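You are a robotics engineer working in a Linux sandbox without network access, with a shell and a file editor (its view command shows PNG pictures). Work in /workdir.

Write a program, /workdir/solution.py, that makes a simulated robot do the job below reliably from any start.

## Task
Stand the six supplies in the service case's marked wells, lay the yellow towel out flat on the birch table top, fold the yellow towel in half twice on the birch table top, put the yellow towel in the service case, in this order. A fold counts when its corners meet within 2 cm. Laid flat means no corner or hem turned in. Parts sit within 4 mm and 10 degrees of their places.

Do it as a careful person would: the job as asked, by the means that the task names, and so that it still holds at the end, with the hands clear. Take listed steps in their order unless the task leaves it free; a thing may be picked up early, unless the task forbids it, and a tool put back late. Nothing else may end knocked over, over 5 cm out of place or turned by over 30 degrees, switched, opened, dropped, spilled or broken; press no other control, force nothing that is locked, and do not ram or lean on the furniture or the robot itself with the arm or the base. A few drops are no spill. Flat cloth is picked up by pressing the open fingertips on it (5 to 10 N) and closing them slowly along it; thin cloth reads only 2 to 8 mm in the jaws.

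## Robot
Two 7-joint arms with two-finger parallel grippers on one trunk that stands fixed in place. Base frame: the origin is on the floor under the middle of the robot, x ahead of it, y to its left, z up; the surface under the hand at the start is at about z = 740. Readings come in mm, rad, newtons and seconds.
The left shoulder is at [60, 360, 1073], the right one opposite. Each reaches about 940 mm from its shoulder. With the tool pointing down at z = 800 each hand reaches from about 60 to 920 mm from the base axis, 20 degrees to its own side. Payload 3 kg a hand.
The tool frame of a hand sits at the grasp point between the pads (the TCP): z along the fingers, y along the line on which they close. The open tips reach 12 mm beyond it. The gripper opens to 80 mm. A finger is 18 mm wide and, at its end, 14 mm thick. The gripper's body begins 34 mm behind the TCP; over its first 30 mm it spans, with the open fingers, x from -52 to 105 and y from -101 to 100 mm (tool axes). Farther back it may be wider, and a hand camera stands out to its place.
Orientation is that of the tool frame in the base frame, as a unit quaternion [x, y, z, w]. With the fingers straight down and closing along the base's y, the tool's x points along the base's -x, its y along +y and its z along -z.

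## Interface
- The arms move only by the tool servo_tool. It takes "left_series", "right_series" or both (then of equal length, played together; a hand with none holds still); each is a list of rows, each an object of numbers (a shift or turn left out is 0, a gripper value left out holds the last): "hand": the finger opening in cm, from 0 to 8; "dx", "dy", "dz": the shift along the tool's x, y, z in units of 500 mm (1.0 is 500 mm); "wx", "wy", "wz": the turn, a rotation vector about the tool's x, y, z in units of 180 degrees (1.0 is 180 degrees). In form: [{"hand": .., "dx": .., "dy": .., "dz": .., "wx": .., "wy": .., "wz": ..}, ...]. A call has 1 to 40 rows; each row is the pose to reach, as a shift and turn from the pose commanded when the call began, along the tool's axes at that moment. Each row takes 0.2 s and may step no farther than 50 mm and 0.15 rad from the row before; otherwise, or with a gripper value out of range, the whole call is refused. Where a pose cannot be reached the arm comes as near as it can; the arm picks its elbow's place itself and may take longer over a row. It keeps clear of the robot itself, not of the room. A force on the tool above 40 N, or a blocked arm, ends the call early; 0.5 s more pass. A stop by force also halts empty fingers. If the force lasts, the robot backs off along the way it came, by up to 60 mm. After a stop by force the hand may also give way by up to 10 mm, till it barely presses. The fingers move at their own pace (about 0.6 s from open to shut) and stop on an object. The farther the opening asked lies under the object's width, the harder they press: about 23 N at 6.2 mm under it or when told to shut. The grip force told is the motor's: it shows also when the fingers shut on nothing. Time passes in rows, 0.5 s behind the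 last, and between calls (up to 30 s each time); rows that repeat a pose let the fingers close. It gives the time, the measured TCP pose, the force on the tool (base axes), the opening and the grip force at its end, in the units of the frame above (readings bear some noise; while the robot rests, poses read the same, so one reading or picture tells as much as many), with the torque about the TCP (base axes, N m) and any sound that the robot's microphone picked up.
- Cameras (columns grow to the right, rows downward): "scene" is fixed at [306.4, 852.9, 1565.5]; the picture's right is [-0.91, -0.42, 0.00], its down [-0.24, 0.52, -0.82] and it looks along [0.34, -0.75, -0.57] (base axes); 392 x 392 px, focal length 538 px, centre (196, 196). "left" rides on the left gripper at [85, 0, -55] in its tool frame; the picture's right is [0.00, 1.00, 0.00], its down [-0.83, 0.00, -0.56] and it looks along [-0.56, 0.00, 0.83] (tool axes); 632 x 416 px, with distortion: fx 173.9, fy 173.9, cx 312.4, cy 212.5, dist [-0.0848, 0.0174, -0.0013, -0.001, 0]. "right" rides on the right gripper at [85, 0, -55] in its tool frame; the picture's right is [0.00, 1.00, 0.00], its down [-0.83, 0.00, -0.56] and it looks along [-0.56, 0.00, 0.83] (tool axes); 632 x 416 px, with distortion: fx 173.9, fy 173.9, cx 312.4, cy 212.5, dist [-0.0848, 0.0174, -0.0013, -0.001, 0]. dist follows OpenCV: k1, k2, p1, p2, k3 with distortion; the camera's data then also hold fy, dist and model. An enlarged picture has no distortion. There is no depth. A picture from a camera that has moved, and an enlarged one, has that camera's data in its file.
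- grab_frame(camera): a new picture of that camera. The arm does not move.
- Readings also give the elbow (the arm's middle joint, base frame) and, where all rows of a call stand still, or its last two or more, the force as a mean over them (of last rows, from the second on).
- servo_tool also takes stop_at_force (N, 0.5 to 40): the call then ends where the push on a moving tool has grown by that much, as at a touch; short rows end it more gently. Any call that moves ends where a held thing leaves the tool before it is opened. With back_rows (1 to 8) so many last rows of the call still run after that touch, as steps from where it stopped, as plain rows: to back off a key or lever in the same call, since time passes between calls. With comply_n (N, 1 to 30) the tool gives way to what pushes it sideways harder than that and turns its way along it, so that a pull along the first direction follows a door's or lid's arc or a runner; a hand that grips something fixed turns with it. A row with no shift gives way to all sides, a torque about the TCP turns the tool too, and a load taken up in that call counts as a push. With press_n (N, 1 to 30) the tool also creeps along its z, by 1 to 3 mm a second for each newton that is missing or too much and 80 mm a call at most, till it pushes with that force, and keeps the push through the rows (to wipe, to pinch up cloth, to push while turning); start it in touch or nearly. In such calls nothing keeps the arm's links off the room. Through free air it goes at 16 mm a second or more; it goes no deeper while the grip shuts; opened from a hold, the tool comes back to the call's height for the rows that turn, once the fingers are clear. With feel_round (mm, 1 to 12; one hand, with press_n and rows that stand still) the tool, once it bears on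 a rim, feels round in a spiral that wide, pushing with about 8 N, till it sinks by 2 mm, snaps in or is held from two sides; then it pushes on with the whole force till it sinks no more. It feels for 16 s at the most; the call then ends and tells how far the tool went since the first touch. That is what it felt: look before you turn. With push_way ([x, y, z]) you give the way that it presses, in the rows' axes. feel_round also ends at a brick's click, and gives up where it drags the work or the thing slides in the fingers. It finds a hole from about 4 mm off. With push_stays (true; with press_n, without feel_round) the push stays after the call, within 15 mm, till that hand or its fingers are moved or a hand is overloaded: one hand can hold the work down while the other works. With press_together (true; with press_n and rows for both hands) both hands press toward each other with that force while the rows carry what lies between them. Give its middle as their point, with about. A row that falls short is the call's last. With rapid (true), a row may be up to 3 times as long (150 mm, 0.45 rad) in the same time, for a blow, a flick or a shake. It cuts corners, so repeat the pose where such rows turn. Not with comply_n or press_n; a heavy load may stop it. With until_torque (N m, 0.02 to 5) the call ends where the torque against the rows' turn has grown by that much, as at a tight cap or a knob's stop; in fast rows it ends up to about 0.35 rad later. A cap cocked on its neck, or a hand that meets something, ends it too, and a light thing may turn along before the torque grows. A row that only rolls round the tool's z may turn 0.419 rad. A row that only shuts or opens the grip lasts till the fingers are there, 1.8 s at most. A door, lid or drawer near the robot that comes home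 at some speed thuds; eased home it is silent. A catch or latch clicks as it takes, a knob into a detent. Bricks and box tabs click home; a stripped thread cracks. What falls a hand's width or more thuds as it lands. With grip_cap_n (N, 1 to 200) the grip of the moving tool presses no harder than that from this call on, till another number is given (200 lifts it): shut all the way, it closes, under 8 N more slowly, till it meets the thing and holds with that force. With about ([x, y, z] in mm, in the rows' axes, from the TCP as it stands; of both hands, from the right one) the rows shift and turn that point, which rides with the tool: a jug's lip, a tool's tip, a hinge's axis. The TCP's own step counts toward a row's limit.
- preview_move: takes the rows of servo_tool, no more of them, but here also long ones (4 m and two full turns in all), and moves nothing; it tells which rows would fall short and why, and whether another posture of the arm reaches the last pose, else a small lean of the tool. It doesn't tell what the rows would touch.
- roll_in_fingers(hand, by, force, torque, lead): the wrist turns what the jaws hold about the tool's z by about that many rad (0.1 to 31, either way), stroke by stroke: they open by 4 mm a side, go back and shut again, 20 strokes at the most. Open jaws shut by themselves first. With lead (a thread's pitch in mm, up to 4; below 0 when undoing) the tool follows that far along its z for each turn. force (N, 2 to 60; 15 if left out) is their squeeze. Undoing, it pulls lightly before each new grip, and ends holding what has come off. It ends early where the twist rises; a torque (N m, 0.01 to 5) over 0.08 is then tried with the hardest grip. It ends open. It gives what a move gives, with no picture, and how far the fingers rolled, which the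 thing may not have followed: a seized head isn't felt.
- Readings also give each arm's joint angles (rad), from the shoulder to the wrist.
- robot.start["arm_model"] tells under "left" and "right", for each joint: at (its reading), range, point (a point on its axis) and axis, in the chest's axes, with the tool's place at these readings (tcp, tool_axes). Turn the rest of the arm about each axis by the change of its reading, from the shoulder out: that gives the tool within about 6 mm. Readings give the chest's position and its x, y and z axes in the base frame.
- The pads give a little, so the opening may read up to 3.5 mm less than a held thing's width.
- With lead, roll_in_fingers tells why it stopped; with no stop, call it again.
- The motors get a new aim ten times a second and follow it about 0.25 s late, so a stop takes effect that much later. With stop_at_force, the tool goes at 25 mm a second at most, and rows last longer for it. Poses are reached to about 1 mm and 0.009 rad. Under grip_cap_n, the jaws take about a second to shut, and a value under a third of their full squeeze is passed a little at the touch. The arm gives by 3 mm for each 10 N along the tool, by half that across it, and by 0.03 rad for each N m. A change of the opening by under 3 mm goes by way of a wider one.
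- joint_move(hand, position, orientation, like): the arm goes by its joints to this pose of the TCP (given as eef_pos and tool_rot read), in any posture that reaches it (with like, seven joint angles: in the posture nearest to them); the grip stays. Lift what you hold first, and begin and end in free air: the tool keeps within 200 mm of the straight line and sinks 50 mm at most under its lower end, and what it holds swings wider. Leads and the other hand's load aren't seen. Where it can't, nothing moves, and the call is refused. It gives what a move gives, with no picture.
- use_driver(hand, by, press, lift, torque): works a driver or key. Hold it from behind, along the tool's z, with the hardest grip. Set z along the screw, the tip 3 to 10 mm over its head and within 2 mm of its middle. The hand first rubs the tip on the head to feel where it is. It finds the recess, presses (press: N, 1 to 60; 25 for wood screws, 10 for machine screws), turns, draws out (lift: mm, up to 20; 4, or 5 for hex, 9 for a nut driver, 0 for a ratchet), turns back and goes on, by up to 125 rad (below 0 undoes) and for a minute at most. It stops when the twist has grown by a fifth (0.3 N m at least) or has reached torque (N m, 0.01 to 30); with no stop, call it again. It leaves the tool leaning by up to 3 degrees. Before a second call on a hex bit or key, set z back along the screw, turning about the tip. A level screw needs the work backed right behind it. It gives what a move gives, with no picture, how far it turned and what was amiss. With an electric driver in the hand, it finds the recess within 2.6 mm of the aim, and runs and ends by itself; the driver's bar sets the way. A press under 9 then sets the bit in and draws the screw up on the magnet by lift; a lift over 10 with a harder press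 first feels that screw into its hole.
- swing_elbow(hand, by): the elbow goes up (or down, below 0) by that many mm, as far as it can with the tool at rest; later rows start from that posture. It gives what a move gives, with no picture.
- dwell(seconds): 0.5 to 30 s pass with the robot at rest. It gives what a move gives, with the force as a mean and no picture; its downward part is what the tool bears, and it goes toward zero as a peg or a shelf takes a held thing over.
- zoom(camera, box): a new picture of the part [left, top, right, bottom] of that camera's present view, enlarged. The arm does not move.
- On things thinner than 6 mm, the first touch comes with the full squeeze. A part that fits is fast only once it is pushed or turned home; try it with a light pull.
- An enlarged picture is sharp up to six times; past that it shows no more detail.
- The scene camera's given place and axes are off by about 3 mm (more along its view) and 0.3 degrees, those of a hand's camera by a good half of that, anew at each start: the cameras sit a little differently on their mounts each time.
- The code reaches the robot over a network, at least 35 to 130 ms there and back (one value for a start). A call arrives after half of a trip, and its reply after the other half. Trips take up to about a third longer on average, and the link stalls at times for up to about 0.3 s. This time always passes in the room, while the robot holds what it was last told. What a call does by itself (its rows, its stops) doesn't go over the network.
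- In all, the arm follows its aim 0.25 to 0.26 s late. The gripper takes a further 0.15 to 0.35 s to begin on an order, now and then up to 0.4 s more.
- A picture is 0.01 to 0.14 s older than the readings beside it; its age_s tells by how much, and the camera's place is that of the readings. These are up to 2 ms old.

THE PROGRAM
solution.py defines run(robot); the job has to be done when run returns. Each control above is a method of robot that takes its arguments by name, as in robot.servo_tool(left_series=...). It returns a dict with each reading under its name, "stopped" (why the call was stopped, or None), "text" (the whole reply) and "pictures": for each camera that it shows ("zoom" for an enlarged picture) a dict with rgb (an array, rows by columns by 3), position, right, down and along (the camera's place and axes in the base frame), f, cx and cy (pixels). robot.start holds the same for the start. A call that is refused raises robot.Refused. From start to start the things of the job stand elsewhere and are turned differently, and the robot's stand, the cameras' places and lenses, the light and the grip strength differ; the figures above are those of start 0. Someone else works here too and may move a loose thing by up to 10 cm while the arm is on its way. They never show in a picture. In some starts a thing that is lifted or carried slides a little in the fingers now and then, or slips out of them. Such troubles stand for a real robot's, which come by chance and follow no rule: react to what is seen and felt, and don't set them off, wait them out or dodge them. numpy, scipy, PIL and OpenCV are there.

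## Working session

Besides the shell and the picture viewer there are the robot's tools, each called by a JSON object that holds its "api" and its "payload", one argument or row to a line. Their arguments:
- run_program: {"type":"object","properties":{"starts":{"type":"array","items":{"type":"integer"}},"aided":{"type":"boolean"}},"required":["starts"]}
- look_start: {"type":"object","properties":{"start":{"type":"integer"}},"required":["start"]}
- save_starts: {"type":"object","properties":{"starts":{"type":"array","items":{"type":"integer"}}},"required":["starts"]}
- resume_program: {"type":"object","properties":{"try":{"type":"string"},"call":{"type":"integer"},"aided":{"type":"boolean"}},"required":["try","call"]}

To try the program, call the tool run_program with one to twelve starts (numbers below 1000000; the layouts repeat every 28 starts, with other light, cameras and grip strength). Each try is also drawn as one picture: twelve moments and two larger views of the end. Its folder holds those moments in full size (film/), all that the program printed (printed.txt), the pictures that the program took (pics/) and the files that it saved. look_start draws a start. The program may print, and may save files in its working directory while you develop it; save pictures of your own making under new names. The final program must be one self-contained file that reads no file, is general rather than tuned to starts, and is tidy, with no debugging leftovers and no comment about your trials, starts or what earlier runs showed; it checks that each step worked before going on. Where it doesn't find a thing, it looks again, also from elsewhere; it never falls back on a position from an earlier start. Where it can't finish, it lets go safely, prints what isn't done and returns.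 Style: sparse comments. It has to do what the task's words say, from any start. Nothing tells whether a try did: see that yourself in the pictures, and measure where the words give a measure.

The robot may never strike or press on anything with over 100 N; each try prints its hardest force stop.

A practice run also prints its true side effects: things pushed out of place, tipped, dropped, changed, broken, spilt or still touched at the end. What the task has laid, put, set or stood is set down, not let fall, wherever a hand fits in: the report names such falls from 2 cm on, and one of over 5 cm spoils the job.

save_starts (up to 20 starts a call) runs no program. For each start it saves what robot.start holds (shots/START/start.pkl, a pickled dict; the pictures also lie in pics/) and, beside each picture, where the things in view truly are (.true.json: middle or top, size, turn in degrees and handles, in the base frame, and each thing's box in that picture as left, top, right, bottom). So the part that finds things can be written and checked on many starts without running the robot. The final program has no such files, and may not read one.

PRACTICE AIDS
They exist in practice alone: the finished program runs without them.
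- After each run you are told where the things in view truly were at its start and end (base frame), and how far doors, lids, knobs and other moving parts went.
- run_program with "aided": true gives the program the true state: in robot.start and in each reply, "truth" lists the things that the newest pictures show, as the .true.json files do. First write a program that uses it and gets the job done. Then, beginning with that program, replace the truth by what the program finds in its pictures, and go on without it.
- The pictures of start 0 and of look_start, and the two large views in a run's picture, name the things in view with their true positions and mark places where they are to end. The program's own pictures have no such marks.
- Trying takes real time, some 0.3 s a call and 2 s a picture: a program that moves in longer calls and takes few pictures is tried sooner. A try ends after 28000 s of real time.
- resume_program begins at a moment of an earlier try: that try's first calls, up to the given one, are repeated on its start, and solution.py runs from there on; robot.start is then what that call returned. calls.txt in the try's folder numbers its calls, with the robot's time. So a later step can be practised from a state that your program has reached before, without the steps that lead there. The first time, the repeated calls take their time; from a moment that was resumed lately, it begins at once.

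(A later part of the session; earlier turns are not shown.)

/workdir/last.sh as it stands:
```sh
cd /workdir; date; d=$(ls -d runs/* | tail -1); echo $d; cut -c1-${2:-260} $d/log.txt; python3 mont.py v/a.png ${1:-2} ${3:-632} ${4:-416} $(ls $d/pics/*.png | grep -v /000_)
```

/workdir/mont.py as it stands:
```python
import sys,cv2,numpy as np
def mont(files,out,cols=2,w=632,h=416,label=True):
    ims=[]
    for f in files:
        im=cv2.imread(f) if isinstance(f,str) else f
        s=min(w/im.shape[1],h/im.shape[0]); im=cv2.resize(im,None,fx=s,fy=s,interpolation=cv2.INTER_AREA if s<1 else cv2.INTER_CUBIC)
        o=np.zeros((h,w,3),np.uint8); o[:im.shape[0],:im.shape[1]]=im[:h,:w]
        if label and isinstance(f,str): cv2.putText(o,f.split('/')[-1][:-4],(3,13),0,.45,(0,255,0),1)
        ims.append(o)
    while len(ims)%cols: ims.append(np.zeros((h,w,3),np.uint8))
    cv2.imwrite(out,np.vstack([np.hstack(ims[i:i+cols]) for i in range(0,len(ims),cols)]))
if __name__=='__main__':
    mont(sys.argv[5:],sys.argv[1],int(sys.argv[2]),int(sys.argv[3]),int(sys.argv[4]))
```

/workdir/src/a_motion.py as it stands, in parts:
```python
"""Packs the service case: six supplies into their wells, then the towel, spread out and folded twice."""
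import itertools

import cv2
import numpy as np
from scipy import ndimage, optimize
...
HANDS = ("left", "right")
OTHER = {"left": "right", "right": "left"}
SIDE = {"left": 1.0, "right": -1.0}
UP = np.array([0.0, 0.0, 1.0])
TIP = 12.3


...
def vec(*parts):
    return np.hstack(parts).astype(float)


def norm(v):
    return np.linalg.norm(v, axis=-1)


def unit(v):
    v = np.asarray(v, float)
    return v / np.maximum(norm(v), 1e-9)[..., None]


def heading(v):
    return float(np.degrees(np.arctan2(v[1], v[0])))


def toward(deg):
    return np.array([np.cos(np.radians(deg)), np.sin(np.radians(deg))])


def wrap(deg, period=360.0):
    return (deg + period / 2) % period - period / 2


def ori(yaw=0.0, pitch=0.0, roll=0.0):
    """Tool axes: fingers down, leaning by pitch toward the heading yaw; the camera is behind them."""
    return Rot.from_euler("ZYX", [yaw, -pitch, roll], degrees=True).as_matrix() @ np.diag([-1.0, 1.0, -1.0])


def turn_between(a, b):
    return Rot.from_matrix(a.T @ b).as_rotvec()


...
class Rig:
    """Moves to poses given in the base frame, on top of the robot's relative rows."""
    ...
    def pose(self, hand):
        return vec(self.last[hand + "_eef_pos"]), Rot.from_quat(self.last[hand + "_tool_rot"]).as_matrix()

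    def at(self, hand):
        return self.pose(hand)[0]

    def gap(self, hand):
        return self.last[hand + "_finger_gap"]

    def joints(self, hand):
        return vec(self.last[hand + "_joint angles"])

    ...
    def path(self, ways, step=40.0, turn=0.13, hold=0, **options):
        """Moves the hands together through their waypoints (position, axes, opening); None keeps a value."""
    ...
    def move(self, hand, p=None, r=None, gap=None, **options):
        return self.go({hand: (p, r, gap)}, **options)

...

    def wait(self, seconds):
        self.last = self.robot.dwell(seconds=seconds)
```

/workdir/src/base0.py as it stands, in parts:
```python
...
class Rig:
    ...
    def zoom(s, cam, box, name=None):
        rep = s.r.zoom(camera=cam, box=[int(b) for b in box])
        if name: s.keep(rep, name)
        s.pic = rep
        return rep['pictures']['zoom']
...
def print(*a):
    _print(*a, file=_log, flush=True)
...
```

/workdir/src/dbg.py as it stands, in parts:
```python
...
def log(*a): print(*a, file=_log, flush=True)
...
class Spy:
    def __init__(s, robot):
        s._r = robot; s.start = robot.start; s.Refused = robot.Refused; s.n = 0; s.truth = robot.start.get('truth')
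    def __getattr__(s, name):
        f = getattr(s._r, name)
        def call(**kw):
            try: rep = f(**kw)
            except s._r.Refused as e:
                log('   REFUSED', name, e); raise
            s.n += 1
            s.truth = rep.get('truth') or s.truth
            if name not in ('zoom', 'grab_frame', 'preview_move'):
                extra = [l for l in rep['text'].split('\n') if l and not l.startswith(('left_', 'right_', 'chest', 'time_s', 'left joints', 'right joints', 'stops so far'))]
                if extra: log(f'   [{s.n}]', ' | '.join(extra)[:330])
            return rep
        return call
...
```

View /workdir/v/a.png

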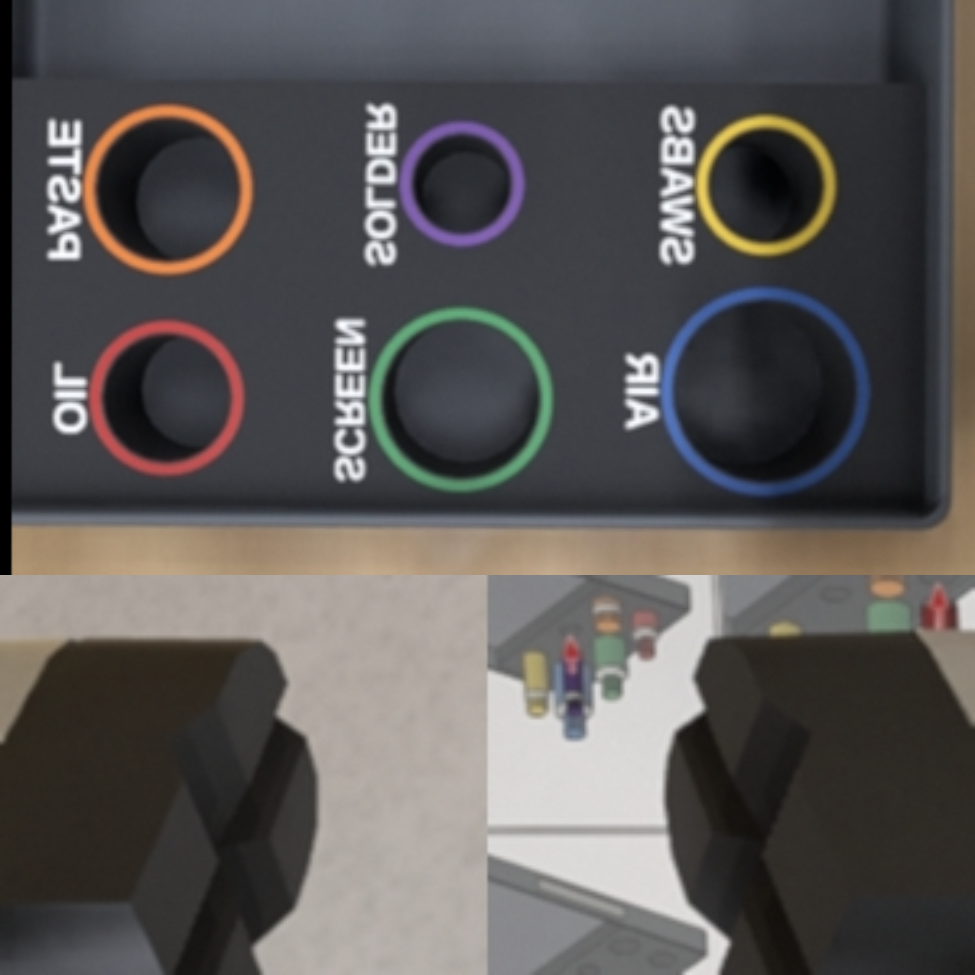

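```bash
cd /workdir && python3 - <<'E'
s=open('src/a_motion.py').read()
s=s.replace('''import itertools

''','''import itertools
from collections import namedtuple

''')
s=s.replace('''UP = np.array([0.0, 0.0, 1.0])
TIP = 12.3
''','''SHOULDER = {h: np.array([60.0, 360.0 * SIDE[h], 1073.0]) for h in HANDS}
UP = np.array([0.0, 0.0, 1.0])
FLIP = np.diag([-1.0, 1.0, -1.0])
TABLE = 740.0
TIP = 12.3
CRUISE = TABLE + 215
''')
s=s.replace('''.as_matrix() @ np.diag([-1.0, 1.0, -1.0])
''','''.as_matrix() @ FLIP


def angles(r):
    return Rot.from_matrix(r @ FLIP).as_euler("ZYX", degrees=True) * [1, -1, 1]


def wrist_turn(hand, p, yaw):
    """The last joint's angle for a hand at p; it works from about -200 to 110 degrees."""
    return wrap(SIDE[hand] * (yaw - heading(p[:2] - SHOULDER[hand][:2])) + 45) - 45


def stretch(hand, p, r):
    """Distance from shoulder to wrist; the straight arm measures 719 mm."""
    flange = p - 207 * r[:, 2] - SHOULDER[hand]
    return norm(flange - 88 * unit(flange - (flange @ r[:, 2]) * r[:, 2]))


def in_reach(hand, p, r):
    near = norm(p[:2] - SHOULDER[hand][:2])
    return near > 310 and stretch(hand, p, r) < 707 and -198 < wrist_turn(hand, p, angles(r)[0]) < 108
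''')
s=s.replace('''    def wait(self, seconds):''','''    def settle(self, hand, p, r):
        """Takes out what is left of the pose error."""
        for _ in range(3):
            if norm(self.at(hand) - p) < 0.4 and norm(turn_between(self.pose(hand)[1], r)) < 0.006:
                break
            self.aim[hand] = self.pose(hand)
            self.move(hand, p, r)

    def arc(self, hand, p, r, gap=None, height=CRUISE):
        """Waypoints that rise, swing about the shoulder with the wrist turning the way it can, and end above p."""
        def polar(q, axes):
            reach, (yaw, pitch, roll) = q[:2] - SHOULDER[hand][:2], angles(axes)
            return vec(norm(reach), heading(reach), max(q[2], height), wrist_turn(hand, q, yaw), pitch, roll)

        way = []
        for far, bearing, z, turn, pitch, roll in np.linspace(polar(*self.aim[hand]), polar(vec(p), r), 4):
            q = vec(SHOULDER[hand][:2] + far * toward(bearing), z)
            way.append((q, ori(bearing + SIDE[hand] * turn, pitch, roll), gap if way else None))
        return way

    def travel(self, hand, p, r, gap=None, height=CRUISE, **options):
        way = self.arc(hand, p, r, gap, height)
        stopped = self.path({hand: way}, **options)
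        if not stopped and (norm(self.at(hand) - way[-1][0]) > 8 or abs(self.joints(hand)[[2, 4]]).max() > 1.6):
            self.untangle(hand, *way[-1][:2])
        if not stopped and norm(self.aim[hand][0] - p) > 2:
            stopped = self.move(hand, p, r, gap, **options)
        return stopped

    def untangle(self, hand, p, r):
        """Goes to a pose by the joints, into the plain elbow-up posture."""
        like = [-SIDE[hand] * np.radians(heading(p - SHOULDER[hand])), 0.3, 0, 1.7, 0, 1.1,
                np.radians(wrist_turn(hand, p, angles(r)[0]))]
        try:
            self.last = self.robot.joint_move(hand=hand, position=p.tolist(), like=[float(a) for a in like],
                                              orientation=Rot.from_matrix(r).as_quat().tolist())
        except self.robot.Refused:
            return
        self.aim[hand] = self.pose(hand)

    def park(self, hand):
        p = vec(400, 560 * SIDE[hand], TABLE + 300)
        if norm(self.at(hand) - p) > 30:
            self.travel(hand, p, ori(), 80)

    def wait(self, seconds):''')
open('src/a_motion.py','w').write(s)
E
cat > src/b_vision.py <<'E'
LENS = np.array([85.0, 0.0, -55.0])
LENS_AXES = np.array([[0.0, 1.0, 0.0], [-0.826, 0.0, -0.563], [-0.563, 0.0, 0.826]])
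WOOD_TINT = np.array([0.2, 0.34])
PAD_DEPTH, PAD_TOP = 103.0, 28.0


def ramp(value, low, high):
    return np.clip((value - low) / (high - low), 0, 1)


def grid(centre, half, step):
    """Points of a square raster; the first index runs along x."""
    ticks = np.arange(-half, half + step / 2, step)
    return np.stack(np.meshgrid(ticks, ticks, indexing="ij"), -1) + centre[:2]


def lifted(xy, z):
    return np.concatenate([xy, np.full(np.shape(xy)[:-1] + (1,), float(z))], -1)


def tint_of(rgb):
    level = np.log(rgb.astype(np.float32) + 4)
    return level[..., :2] - level[..., 1:]


class View:
    """An undistorted picture with its camera."""

    def __init__(self, picture, offset, cast):
        self.rgb = np.asarray(picture["rgb"])
        self.axes = np.array([picture["right"], picture["down"], picture["along"]], float)
        self.origin = picture["position"] + offset @ self.axes
        self.f, self.middle = picture["f"], vec(picture["cx"], picture["cy"]) - 0.5
        self.tint = tint_of(cv2.GaussianBlur(self.rgb, (0, 0), 0.8)) - np.float32(cast)

    def project(self, points):
        q = (points - self.origin) @ self.axes.T
        return self.middle + self.f * q[..., :2] / np.maximum(q[..., 2:], 1)

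    def on_plane(self, pixels, z):
        ray = lifted((np.asarray(pixels, float) - self.middle) / self.f, 1) @ self.axes
        return self.origin + ray * (z - self.origin[2]) / ray[..., 2:]

    def read(self, image, points, outside=0.0):
        pixels = self.project(points)
        return ndimage.map_coordinates(image, [pixels[..., 1], pixels[..., 0]], order=1, cval=outside)

    def likeness(self, tint, least=0.55):
        """How far each pixel has this hue, with at least that share of its strength."""
        along, across = self.tint @ unit(tint), self.tint @ unit([-tint[1], tint[0]])
        stray = np.degrees(np.abs(np.arctan2(across, along)))
        width = 12 if min(tint) > 0.18 else 25
        return ramp(along / norm(tint), least - 0.15, least + 0.15) * ramp(stray, width + 4, width - 4)


class Eyes:
    def __init__(self, rig):
        self.rig = rig
        self.offset = {h: np.zeros(3) for h in HANDS}
        self.cast = {h: np.zeros(2) for h in HANDS}

    def snap(self, hand, low, high):
        """An enlarged picture between two corners, given as slopes from the optical axis."""
        lens = self.rig.robot.start["pictures"][hand]
        size = vec(np.shape(lens["rgb"])[1::-1])
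        low, high = (vec(lens["cx"], lens["cy"]) + lens["f"] * vec(corner) for corner in (low, high))
        low = np.clip(low, 0, size - 40)
        box = vec(low, np.clip(high, low + 40, size))
        reply = self.rig.robot.zoom(camera=hand, box=[int(b) for b in box])
        return View(reply["pictures"]["zoom"], self.offset[hand], self.cast[hand])

    def look(self, hand, point, radius):
        p, r = self.rig.pose(hand)
        q = LENS_AXES @ (r.T @ (point - p) - LENS)
        slope, half = np.arctan2(q[:2], q[2]), np.arctan2(radius, np.hypot(q[:2], q[2]))
        return self.snap(hand, *np.tan(np.clip([slope - half, slope + half], -1.2, 1.2)))

    def look_from(self, hand, eye, yaw, point, radius):
        """Brings the camera to eye, with the point in view above the fingers."""
        to = point - eye
        r = ori(yaw, np.clip(np.degrees(np.arctan2(to[:2] @ toward(yaw), -to[2])) - 20, -35, 25))
        self.rig.travel(hand, eye - r @ LENS, r, 80)
        return self.look(hand, point, radius)

    def calibrate(self, hand):
        """Over bare table: the colour cast from the wood, the camera's seat from the open fingertips."""
        view = self.snap(hand, (-0.55, -0.2), (0.55, 0.5))
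        u, v = np.meshgrid(np.arange(0.28, 0.5, 0.0005), np.arange(0.18, 0.4, 0.0005))
        inner, top = [], []
        for side in (-1, 1):
            red = view.read(np.float32(view.rgb[..., 0]), view.origin + 100 * np.dstack([side * u, v, u * 0 + 1]) @ view.axes)
            dark, light = np.percentile(red, [5, 70])
            parts, _ = ndimage.label(red < (dark + light) / 2)
            pad = parts == np.bincount(parts[parts > 0], minlength=2).argmax()
            if light < 1.6 * dark or pad[0].any() or pad[:, 0].any():
                return False
            inner.append(u[0, np.argmax(pad.sum(0) > 30)])
            top.append(v[np.argmax(pad.sum(1) > 50), 0])
        depth = self.rig.gap(hand) / sum(inner)
        offset = vec((inner[0] - inner[1]) / 2 * depth, PAD_TOP - np.mean(top) * depth, PAD_DEPTH - depth)
        cast = np.median(view.tint[:len(view.tint) // 2].reshape(-1, 2), 0) - WOOD_TINT
        log('calib', hand, offset.round(2), cast.round(2), self.rig.gap(hand), np.diff(top))
        if norm(offset) > 15 or norm(cast) > 0.25:
            return False
        self.offset[hand], self.cast[hand] = offset, self.cast[hand] + cast
        return True


E
cat > src/c_find.py <<'E'
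Supply = namedtuple("Supply", "name tint radius label neck cap height well")
SUPPLIES = (
    Supply("air duster", (-0.45, -0.5), 17.5, 67, 75, 10, 98, (62, 118.5)),
    Supply("screen cleaner", (-0.62, 0.55), 15, 55, 63, 8.7, 82, (2, 118.5)),
    Supply("swab tube", (0.2, 1.35), 10.5, 66, 73, 9.5, 85, (62, 76.5)),
    Supply("thermal paste", (0.65, 1.0), 13.5, 27, 34, 12.5, 46, (-58, 76.5)),
    Supply("fan oil", (1.15, 0.15), 12, 39, 47, 7, 66, (-58, 118.5)),
    Supply("solder tube", (0.42, -0.63), 9, 53, 60, 8, 72, (2, 76.5)),
)
FLOOR, DECK, RIM = TABLE + 7, TABLE + 29, TABLE + 33


class Frame:
    """A place and a heading on the table."""

    def __init__(self, origin, yaw):
        self.origin, self.yaw = vec(origin)[:2], yaw
        self.axes = np.array([toward(yaw), toward(yaw + 90)])

    def __call__(self, *local):
        return self.origin + np.asarray(local[0] if len(local) == 1 else local, float) @ self.axes

    def local(self, points):
        return (np.asarray(points)[..., :2] - self.origin) @ self.axes.T

    @classmethod
    def through(cls, local, world):
        a, b = (np.asarray(p, float) @ [1, 1j] for p in (local, world))
        yaw = np.degrees(np.angle(np.sum((b - b.mean()) * np.conj(a - a.mean()))))
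        return cls(np.mean(world, 0) - cls((0, 0), yaw)(np.mean(local, 0)), yaw)


def ring_score(view, shade, supply, places):
    circle = toward(np.arange(0, 360, 10)).T
    total = 0
    for extra, weight in ((2.3, 1), (-1.2, -1), (5.8, -1)):
        total = total + weight * view.read(shade, lifted(places[..., None, :] + (supply.radius + extra) * circle, DECK))
    return np.clip(total, 0, 1).mean(-1)


def ring_shade(view, supply):
    light = view.rgb.max(-1).astype(np.float32)
    return view.likeness(supply.tint, 0.35) * light / np.maximum(ndimage.maximum_filter(light, 7), 1)


def find_ring(view, supply, near, reach):
    shade = ring_shade(view, supply)
    for half, step in ((reach, 1.5), (1.6, 0.2)):
        places = grid(near, half, step).reshape(-1, 2)
        score = ring_score(view, shade, supply, places)
        near = places[score.argmax()]
    return near, score.max()


def find_case(view, empty):
    """The case's frame from the coloured rings of its empty wells, or None."""
    rings = []
    for supply in empty:
        mask = ndimage.binary_closing(view.likeness(supply.tint, 0.35) > 0.5, iterations=2)
        _, _, stats, centres = cv2.connectedComponentsWithStats(np.uint8(mask))
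        for k in 1 + np.argsort(-stats[1:, 4])[:6]:
            place, score = find_ring(view, supply, view.on_plane(centres[k], DECK), 15)
            if score > 0.35:
                rings.append((supply.well, place))
    best = []
    for a, b in itertools.combinations(rings, 2):
        if a[0] != b[0]:
            frame = Frame.through(*zip(a, b))
            best = max(best, list({w: p for w, p in rings if norm(frame(w) - p) < 4}.items()), key=len)
    return Frame.through(*zip(*best)) if len(best) >= max(2, min(4, len(empty) - 1)) else None


def colour_edges(view, supply, foot, axis):
    """Points on the outline of a supply's label and cap, with their outward directions."""
    sight = unit(foot + axis * supply.height / 2 - view.origin)
    side = unit(np.cross(axis, sight))
    front = np.cross(axis, side)
    turn = np.radians(np.linspace(-75, 75, 9))[:, None]
    spoke, tangent = np.cos(turn) * front + np.sin(turn) * side, np.cos(turn) * side - np.sin(turn) * front
    upward = unit(np.cross(tangent, sight))
    upward *= np.sign(upward @ axis)[:, None]
    points, normals = [], []
    for radius, low, high, near in ((supply.radius, 4, supply.label, 1), (supply.cap, supply.neck, supply.height, -1)):
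        points += [radius * spoke + low * axis, near * radius * spoke + high * axis]
        normals += [-upward, upward]
        for way in (side, -side):
            points.append(radius * way + np.linspace(low + 2, high - 2, 9)[:, None] * axis)
            normals.append(np.tile(way, (9, 1)))
    return np.vstack(points), np.vstack(normals)


def fit_supply(sights, supply, foot, reach=24, axis=UP):
    """Slides the supply's outline over the table till it matches the pictures best."""
    for half, step, margin in ((reach, 3, 4), (4, 1, 1.8), (1.2, 0.2, 0.9)):
        feet = lifted(grid(foot, half, step).reshape(-1, 1, 2), foot[2])
        score = 0
        for view, shade in sights:
            points, normals = colour_edges(view, supply, foot, axis)
            inside, outside = (view.read(shade, feet + points + way * margin * normals) for way in (-1, 1))
            score = score + (inside * (1 - outside)).mean(-1)
        foot = feet[score > score.max() - 0.005, 0].mean(0)
    return foot, score.max()


def find_supply(views, supply, z=TABLE):
    """Where the supply stands upright on the level z, and how well the pictures agree with that."""
    sights = [(view, view.likeness(supply.tint)) for view in views]
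    fits = [(None, 0.0)]
    for view, shade in sights:
        _, _, stats, centres = cv2.connectedComponentsWithStats(np.uint8(shade > 0.5))
        for k in 1 + np.argsort(-stats[1:, 4])[:5]:
            for share in (0.4, 0.9) if stats[k, 4] > 25 else ():
                fits.append(fit_supply(sights, supply, vec(view.on_plane(centres[k], z + share * supply.height)[:2], z)))
    return max(fits, key=lambda fit: fit[1])


E
cat > src/e10.py <<'E'
def run(robot):
    robot = Spy(robot)
    g = Rig(robot); e = Eyes(g)
    g.path({h: g.arc(h, vec(350, 200 * SIDE[h], 850), ori(0, -10), 80) + [(vec(350, 200 * SIDE[h], 850), None, None)] for h in HANDS})
    for h in HANDS: e.calibrate(h)
    g.park('right')
    v = e.look_from('left', vec(600, 190, 1100), 0, vec(650, 190, DECK), 230)
    case = find_case(v, SUPPLIES); log('case', case.origin, case.yaw)
    V = []
    for h, y in (('left', 90), ('left', -60), ('right', -60), ('right', -210)):
        g.park(OTHER[h])
        V.append(e.look_from(h, vec(case(30, y), 1040), 0, vec(case(140, y), 780), 190))
    for s in SUPPLIES:
        t = time.time(); p, sc = find_supply(V, s)
        log(s.name, p.round(1), round(sc, 2), robot.err(s, p), round(time.time() - t, 1), [robot.err(s, find_supply([v], s)[0]) for v in V])
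    g.park('right')
    for yaw, z in ((0, 880), (-180, 880), (-180, 1000), (0, 1000)):
        g.travel('left', vec(case(2, 97), z), ori(yaw), 80)
        v = e.look('left', vec(case(2, 97), DECK), 90)
        log('rings', yaw, z, [(find_ring(v, s, case(s.well), 8)[0] - robot.all['service case']['centre'][:2]).round(1).tolist() for s in SUPPLIES])
E
python3 - <<'E'
s=open('/workdir/src/dbg.py').read()
s=s.replace("s.n = 0; s.truth","s.n = 0; s.all = {}; s.truth")
s=s.replace("            if name not in ('zoom'","""            for t in rep.get('truth') or []:
                if 'centre' in t: s.all[t['name']] = t
            if name not in ('zoom'""")
s=s.replace("    def __getattr__(s, name):","""    def true(s, sup):
        return s.all.get({'air duster': 'air duster can', 'screen cleaner': 'screen cleaner bottle', 'swab tube': 'foam swab tube', 'thermal paste': 'thermal paste jar', 'fan oil': 'fan oil bottle', 'solder tube': 'solder coil tube'}[sup.name])
    def err(s, sup, p):
        t = s.true(sup)
        return None if t is None or p is None else (p[:2] - t['centre'][:2]).round(1).tolist()
    def __getattr__(s, name):""")
open('/workdir/src/dbg.py','w').write(s)
E
cat src/a_motion.py src/b_vision.py src/c_find.py src/dbg.py src/e10.py > solution.py; python3 -c "import solution"
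```

```text
(no output)
```

{"api": "run_program", "payload": {
  "starts": [1],
  "aided": true
}}

```text
start 1: the program ran to its end; ended at 59 s after 29 calls; force stops 0; side effects: none; picture: runs/038_start1/film.png
truly, at the start (base frame, mm): air duster can middle [819.0, 12.0, 789.0], turned -53.0 degrees; screen cleaner bottle middle [790.0, -180.0, 781.0], turned 74.0 degrees; foam swab tube middle [765.0, 86.0, 782.0], turned -42.0 degrees; thermal paste jar middle [769.0, -75.0, 763.0], turned 136.0 degrees; fan oil bottle middle [810.0, -236.0, 773.0], turned -70.0 degrees; solder coil tube middle [829.0, -76.0, 776.0], turned -100.0 degrees; yellow towel middle [598.0, -334.0, 763.0], its own corners [[678.0, -277.0, 741.0], [652.0, -369.0, 741.0], [542.0, -382.0, 756.0], [547.0, -207.0, 741.0]], 22% lying open; birch table top top [661.0, -135.0, 740.0], turned 90.0 degrees; service case top [621.0, -103.0, 747.0], turned 90.0 degrees; service case middle [621.0, -60.0, 756.0], turned -90.0 degrees; amplifier knob middle [571.0, 155.0, 749.0], turned -65.0 degrees; amplifier knob middle [627.0, 155.0, 749.0], turned -110.0 degrees; fuse cap middle [683.0, 155.0, 753.0], turned -90.0 degrees; amplifier knob middle [571.0, 215.0, 749.0], turned -130.0 degrees; tube shield middle [739.0, 155.0, 771.0], turned -90.0 degrees; amplifier knob middle [627.0, 215.0, 749.0], turned -30.0 degrees
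truly, at the end (base frame, mm): air duster can middle [819.0, 12.0, 789.0], turned -53.0 degrees; screen cleaner bottle middle [790.0, -180.0, 781.0], turned 74.0 degrees; foam swab tube middle [765.0, 86.0, 782.0], turned -42.0 degrees; thermal paste jar middle [769.0, -75.0, 763.0], turned 136.0 degrees; fan oil bottle middle [810.0, -236.0, 773.0], turned -70.0 degrees; solder coil tube middle [829.0, -76.0, 776.0], turned -100.0 degrees; yellow towel middle [598.0, -334.0, 763.0], its own corners [[678.0, -277.0, 741.0], [652.0, -369.0, 741.0], [542.0, -382.0, 756.0], [547.0, -207.0, 741.0]], 22% lying open; birch table top top [661.0, -135.0, 740.0], turned 90.0 degrees; service case top [621.0, -103.0, 747.0], turned 90.0 degrees; service case middle [621.0, -60.0, 756.0], turned -90.0 degrees; amplifier knob middle [627.0, 155.0, 749.0], turned -110.0 degrees; fuse cap middle [683.0, 155.0, 753.0], turned -90.0 degrees; tube shield middle [739.0, 155.0, 771.0], turned -90.0 degrees; amplifier knob middle [571.0, 155.0, 749.0], turned -65.0 degrees; amplifier knob middle [627.0, 215.0, 749.0], turned -30.0 degrees; tube shield middle [795.0, 155.0, 771.0], turned -90.0 degrees
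```

```bash
cd /workdir && bash last.sh 4 260 380 300; python3 -c "
import cv2,glob
for f in sorted(glob.glob('runs/038*/pics/*zoom.png')): print(cv2.imread(f).shape,end='')"
```

```text
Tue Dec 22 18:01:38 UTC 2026
runs/038_start1
calib left [-0.31  0.71  0.29] [0.02 0.01] 79.7 [0.0035]
calib right [-1.27 -3.43 -7.66] [0.03 0.  ] 79.9 [-0.002]
case [617.13350433 -58.27055168] -0.7169544775340548
   [9] left hand out of reach, approached as far as the arm can: row 6 (row 6: the arm is stretched; short by 10.0 mm and 0.0 rad)
   REFUSED joint_move it found no way there; nothing moved
   [10] left hand out of reach, approached as far as the arm can: row 1 (row 1: the arm is stretched; short by 37.0 mm and 0.0 rad)
air duster [819.6  13.5 740. ] 1.2 [0.6, 1.5] 0.4 [[0.8, 1.3], [1.3, 1.8], [1.5, 3.0], [0.2, 1.0]]
screen cleaner [ 789.  -180.1  740. ] 1.27 [-1.0, -0.1] 0.6 [[-1.3, -0.7], [-0.2, -0.2], [0.9, 0.4], [1.1, 1.5]]
swab tube [763.4  88.4 740. ] 1.76 [-1.6, 2.4] 0.6 [[-1.2, 1.7], [-1.1, 3.8], [-1.5, 3.1], [-30.9, -77.8]]
thermal paste [767.9 -74.2 740. ] 1.44 [-1.1, 0.8] 0.7 [[-1.1, -0.7], [-0.5, 0.8], [-0.6, 1.3], [-0.4, 1.5]]
fan oil [ 808.1 -235.8  740. ] 1.37 [-1.9, 0.2] 0.6 [[-3.0, 1.0], [-1.6, -1.3], [-0.3, 0.2], [0.1, 1.0]]
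solder tube [829.7 -76.1 740. ] 1.18 [0.7, -0.1] 0.6 [[-0.8, -1.6], [1.6, -0.1], [2.2, 2.0], [1.7, 4.2]]
rings 0 880 [[61.3, 118.7], [-0.9, 120.8], [61.2, 76.5], [-61.2, 78.0], [-61.1, 120.8], [-1.0, 76.6]]
rings -180 880 [[66.4, 118.3], [4.2, 120.3], [66.3, 76.0], [-56.0, 77.8], [-55.8, 120.4], [4.2, 76.2]]
rings -180 1000 [[66.8, 117.6], [4.7, 119.7], [66.7, 75.6], [-55.4, 77.1], [-55.5, 119.8], [4.6, 75.6]]
rings 0 1000 [[60.8, 119.3], [-1.3, 121.4], [60.7, 77.1], [-61.6, 78.8], [-61.7, 121.5], [-1.4, 77.3]]
(415, 632, 3)(415, 632, 3)(415, 632, 3)(415, 632, 3)(415, 632, 3)(415, 632, 3)(415, 632, 3)(415, 632, 3)(415, 632, 3)(415, 632, 3)(415, 632, 3)
```

View /workdir/v/a.png

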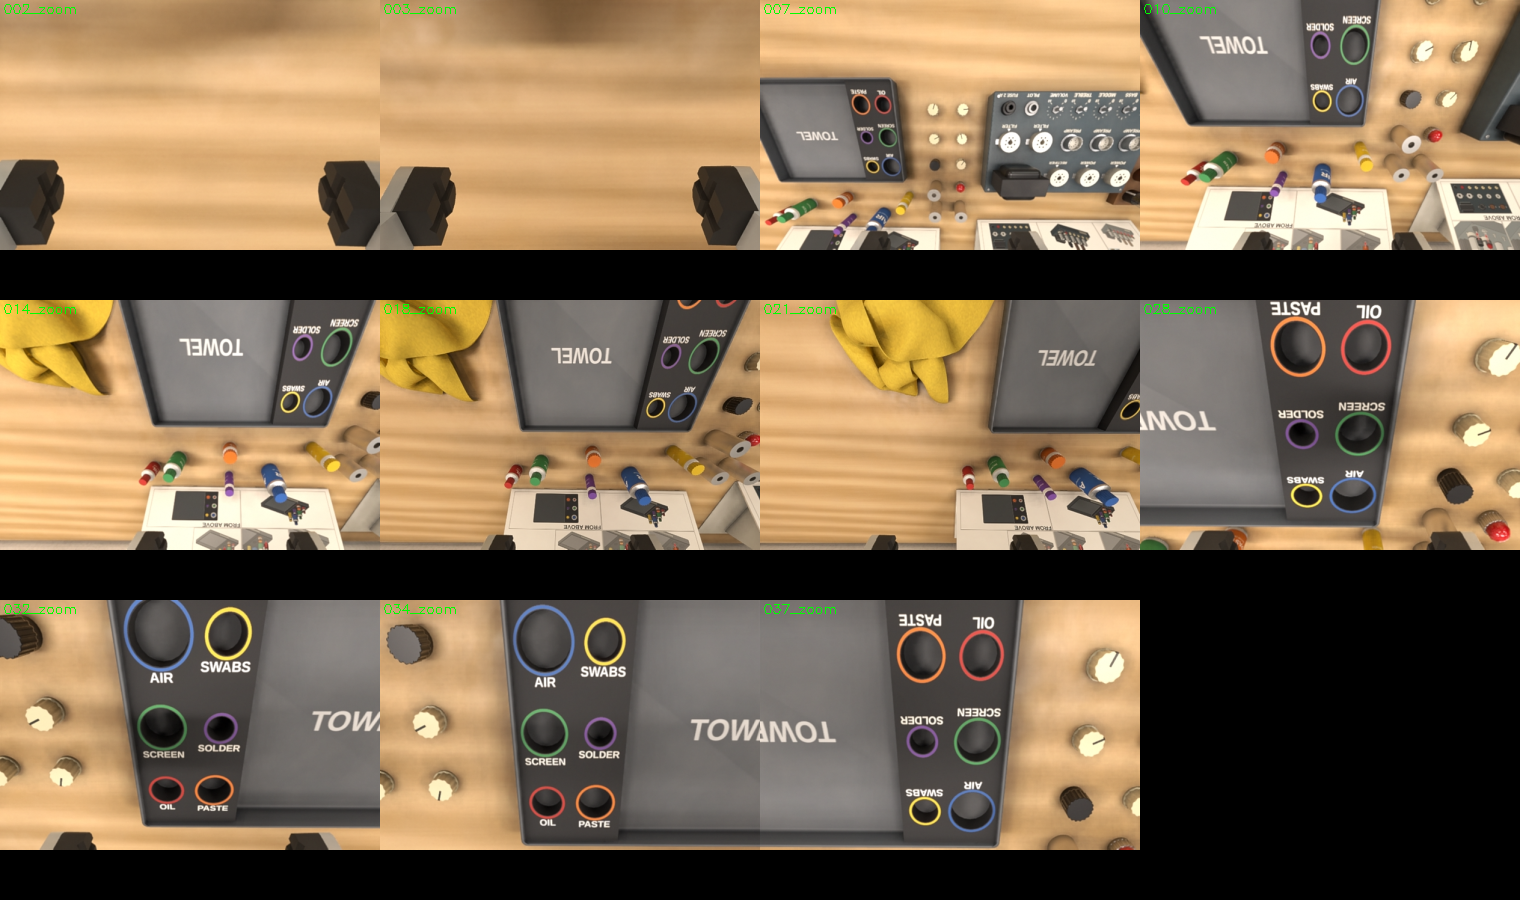

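```bash
cd /workdir && python3 - <<'E'
s=open('src/b_vision.py').read()
a=s.index('        to = point - eye'); b=s.index('        self.rig.travel(hand, eye')
s=s[:a]+'''        for _ in range(30):
            to = point - eye
            r = ori(yaw, np.clip(np.degrees(np.arctan2(to[:2] @ toward(yaw), -to[2])) - 20, -35, 25))
            if stretch(hand, eye - r @ LENS, r) < 690:
                break
            eye = eye + vec(15 * unit(SHOULDER[hand][:2] - eye[:2]), 0)
'''+s[b:]
s=s.replace("Brings the camera to eye, with","Brings the camera to eye, or as near as it reaches, with")
open('src/b_vision.py','w').write(s)
E
cat > src/e10.py <<'E'
def run(robot):
    robot = Spy(robot)
    g = Rig(robot); e = Eyes(g)
    g.path({h: g.arc(h, vec(350, 200 * SIDE[h], 850), ori(0, -10), 80) + [(vec(350, 200 * SIDE[h], 850), None, None)] for h in HANDS})
    for h in HANDS: e.calibrate(h)
    g.park('right')
    v = e.look_from('left', vec(600, 190, 1100), 0, vec(650, 190, DECK), 230)
    case = find_case(v, SUPPLIES); log('case', case.origin, case.yaw)
    D = []
    for yaw, pitch, z, dx in ((0, 0, 860, 0), (0, -30, 900, 50), (-90, 0, 880, 0), (-180, 0, 870, 0), (-180, -20, 950, -30), (-180, 0, 1000, 0), (0, 0, 1000, 0)):
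        g.travel('left', vec(case(dx, 97), z), ori(yaw, pitch), 80)
        v = e.look('left', vec(case(2, 97), DECK), 90)
        D.append((v.origin, v.axes, [find_ring(v, s, case(s.well), 8) for s in SUPPLIES]))
    pickle.dump((D, robot.all['service case']['centre'], e.offset['left']), open('rings.pkl', 'wb'))
E
cat src/a_motion.py src/b_vision.py src/c_find.py src/dbg.py src/e10.py > solution.py; python3 -c "import solution"
```

```text
(no output)
```

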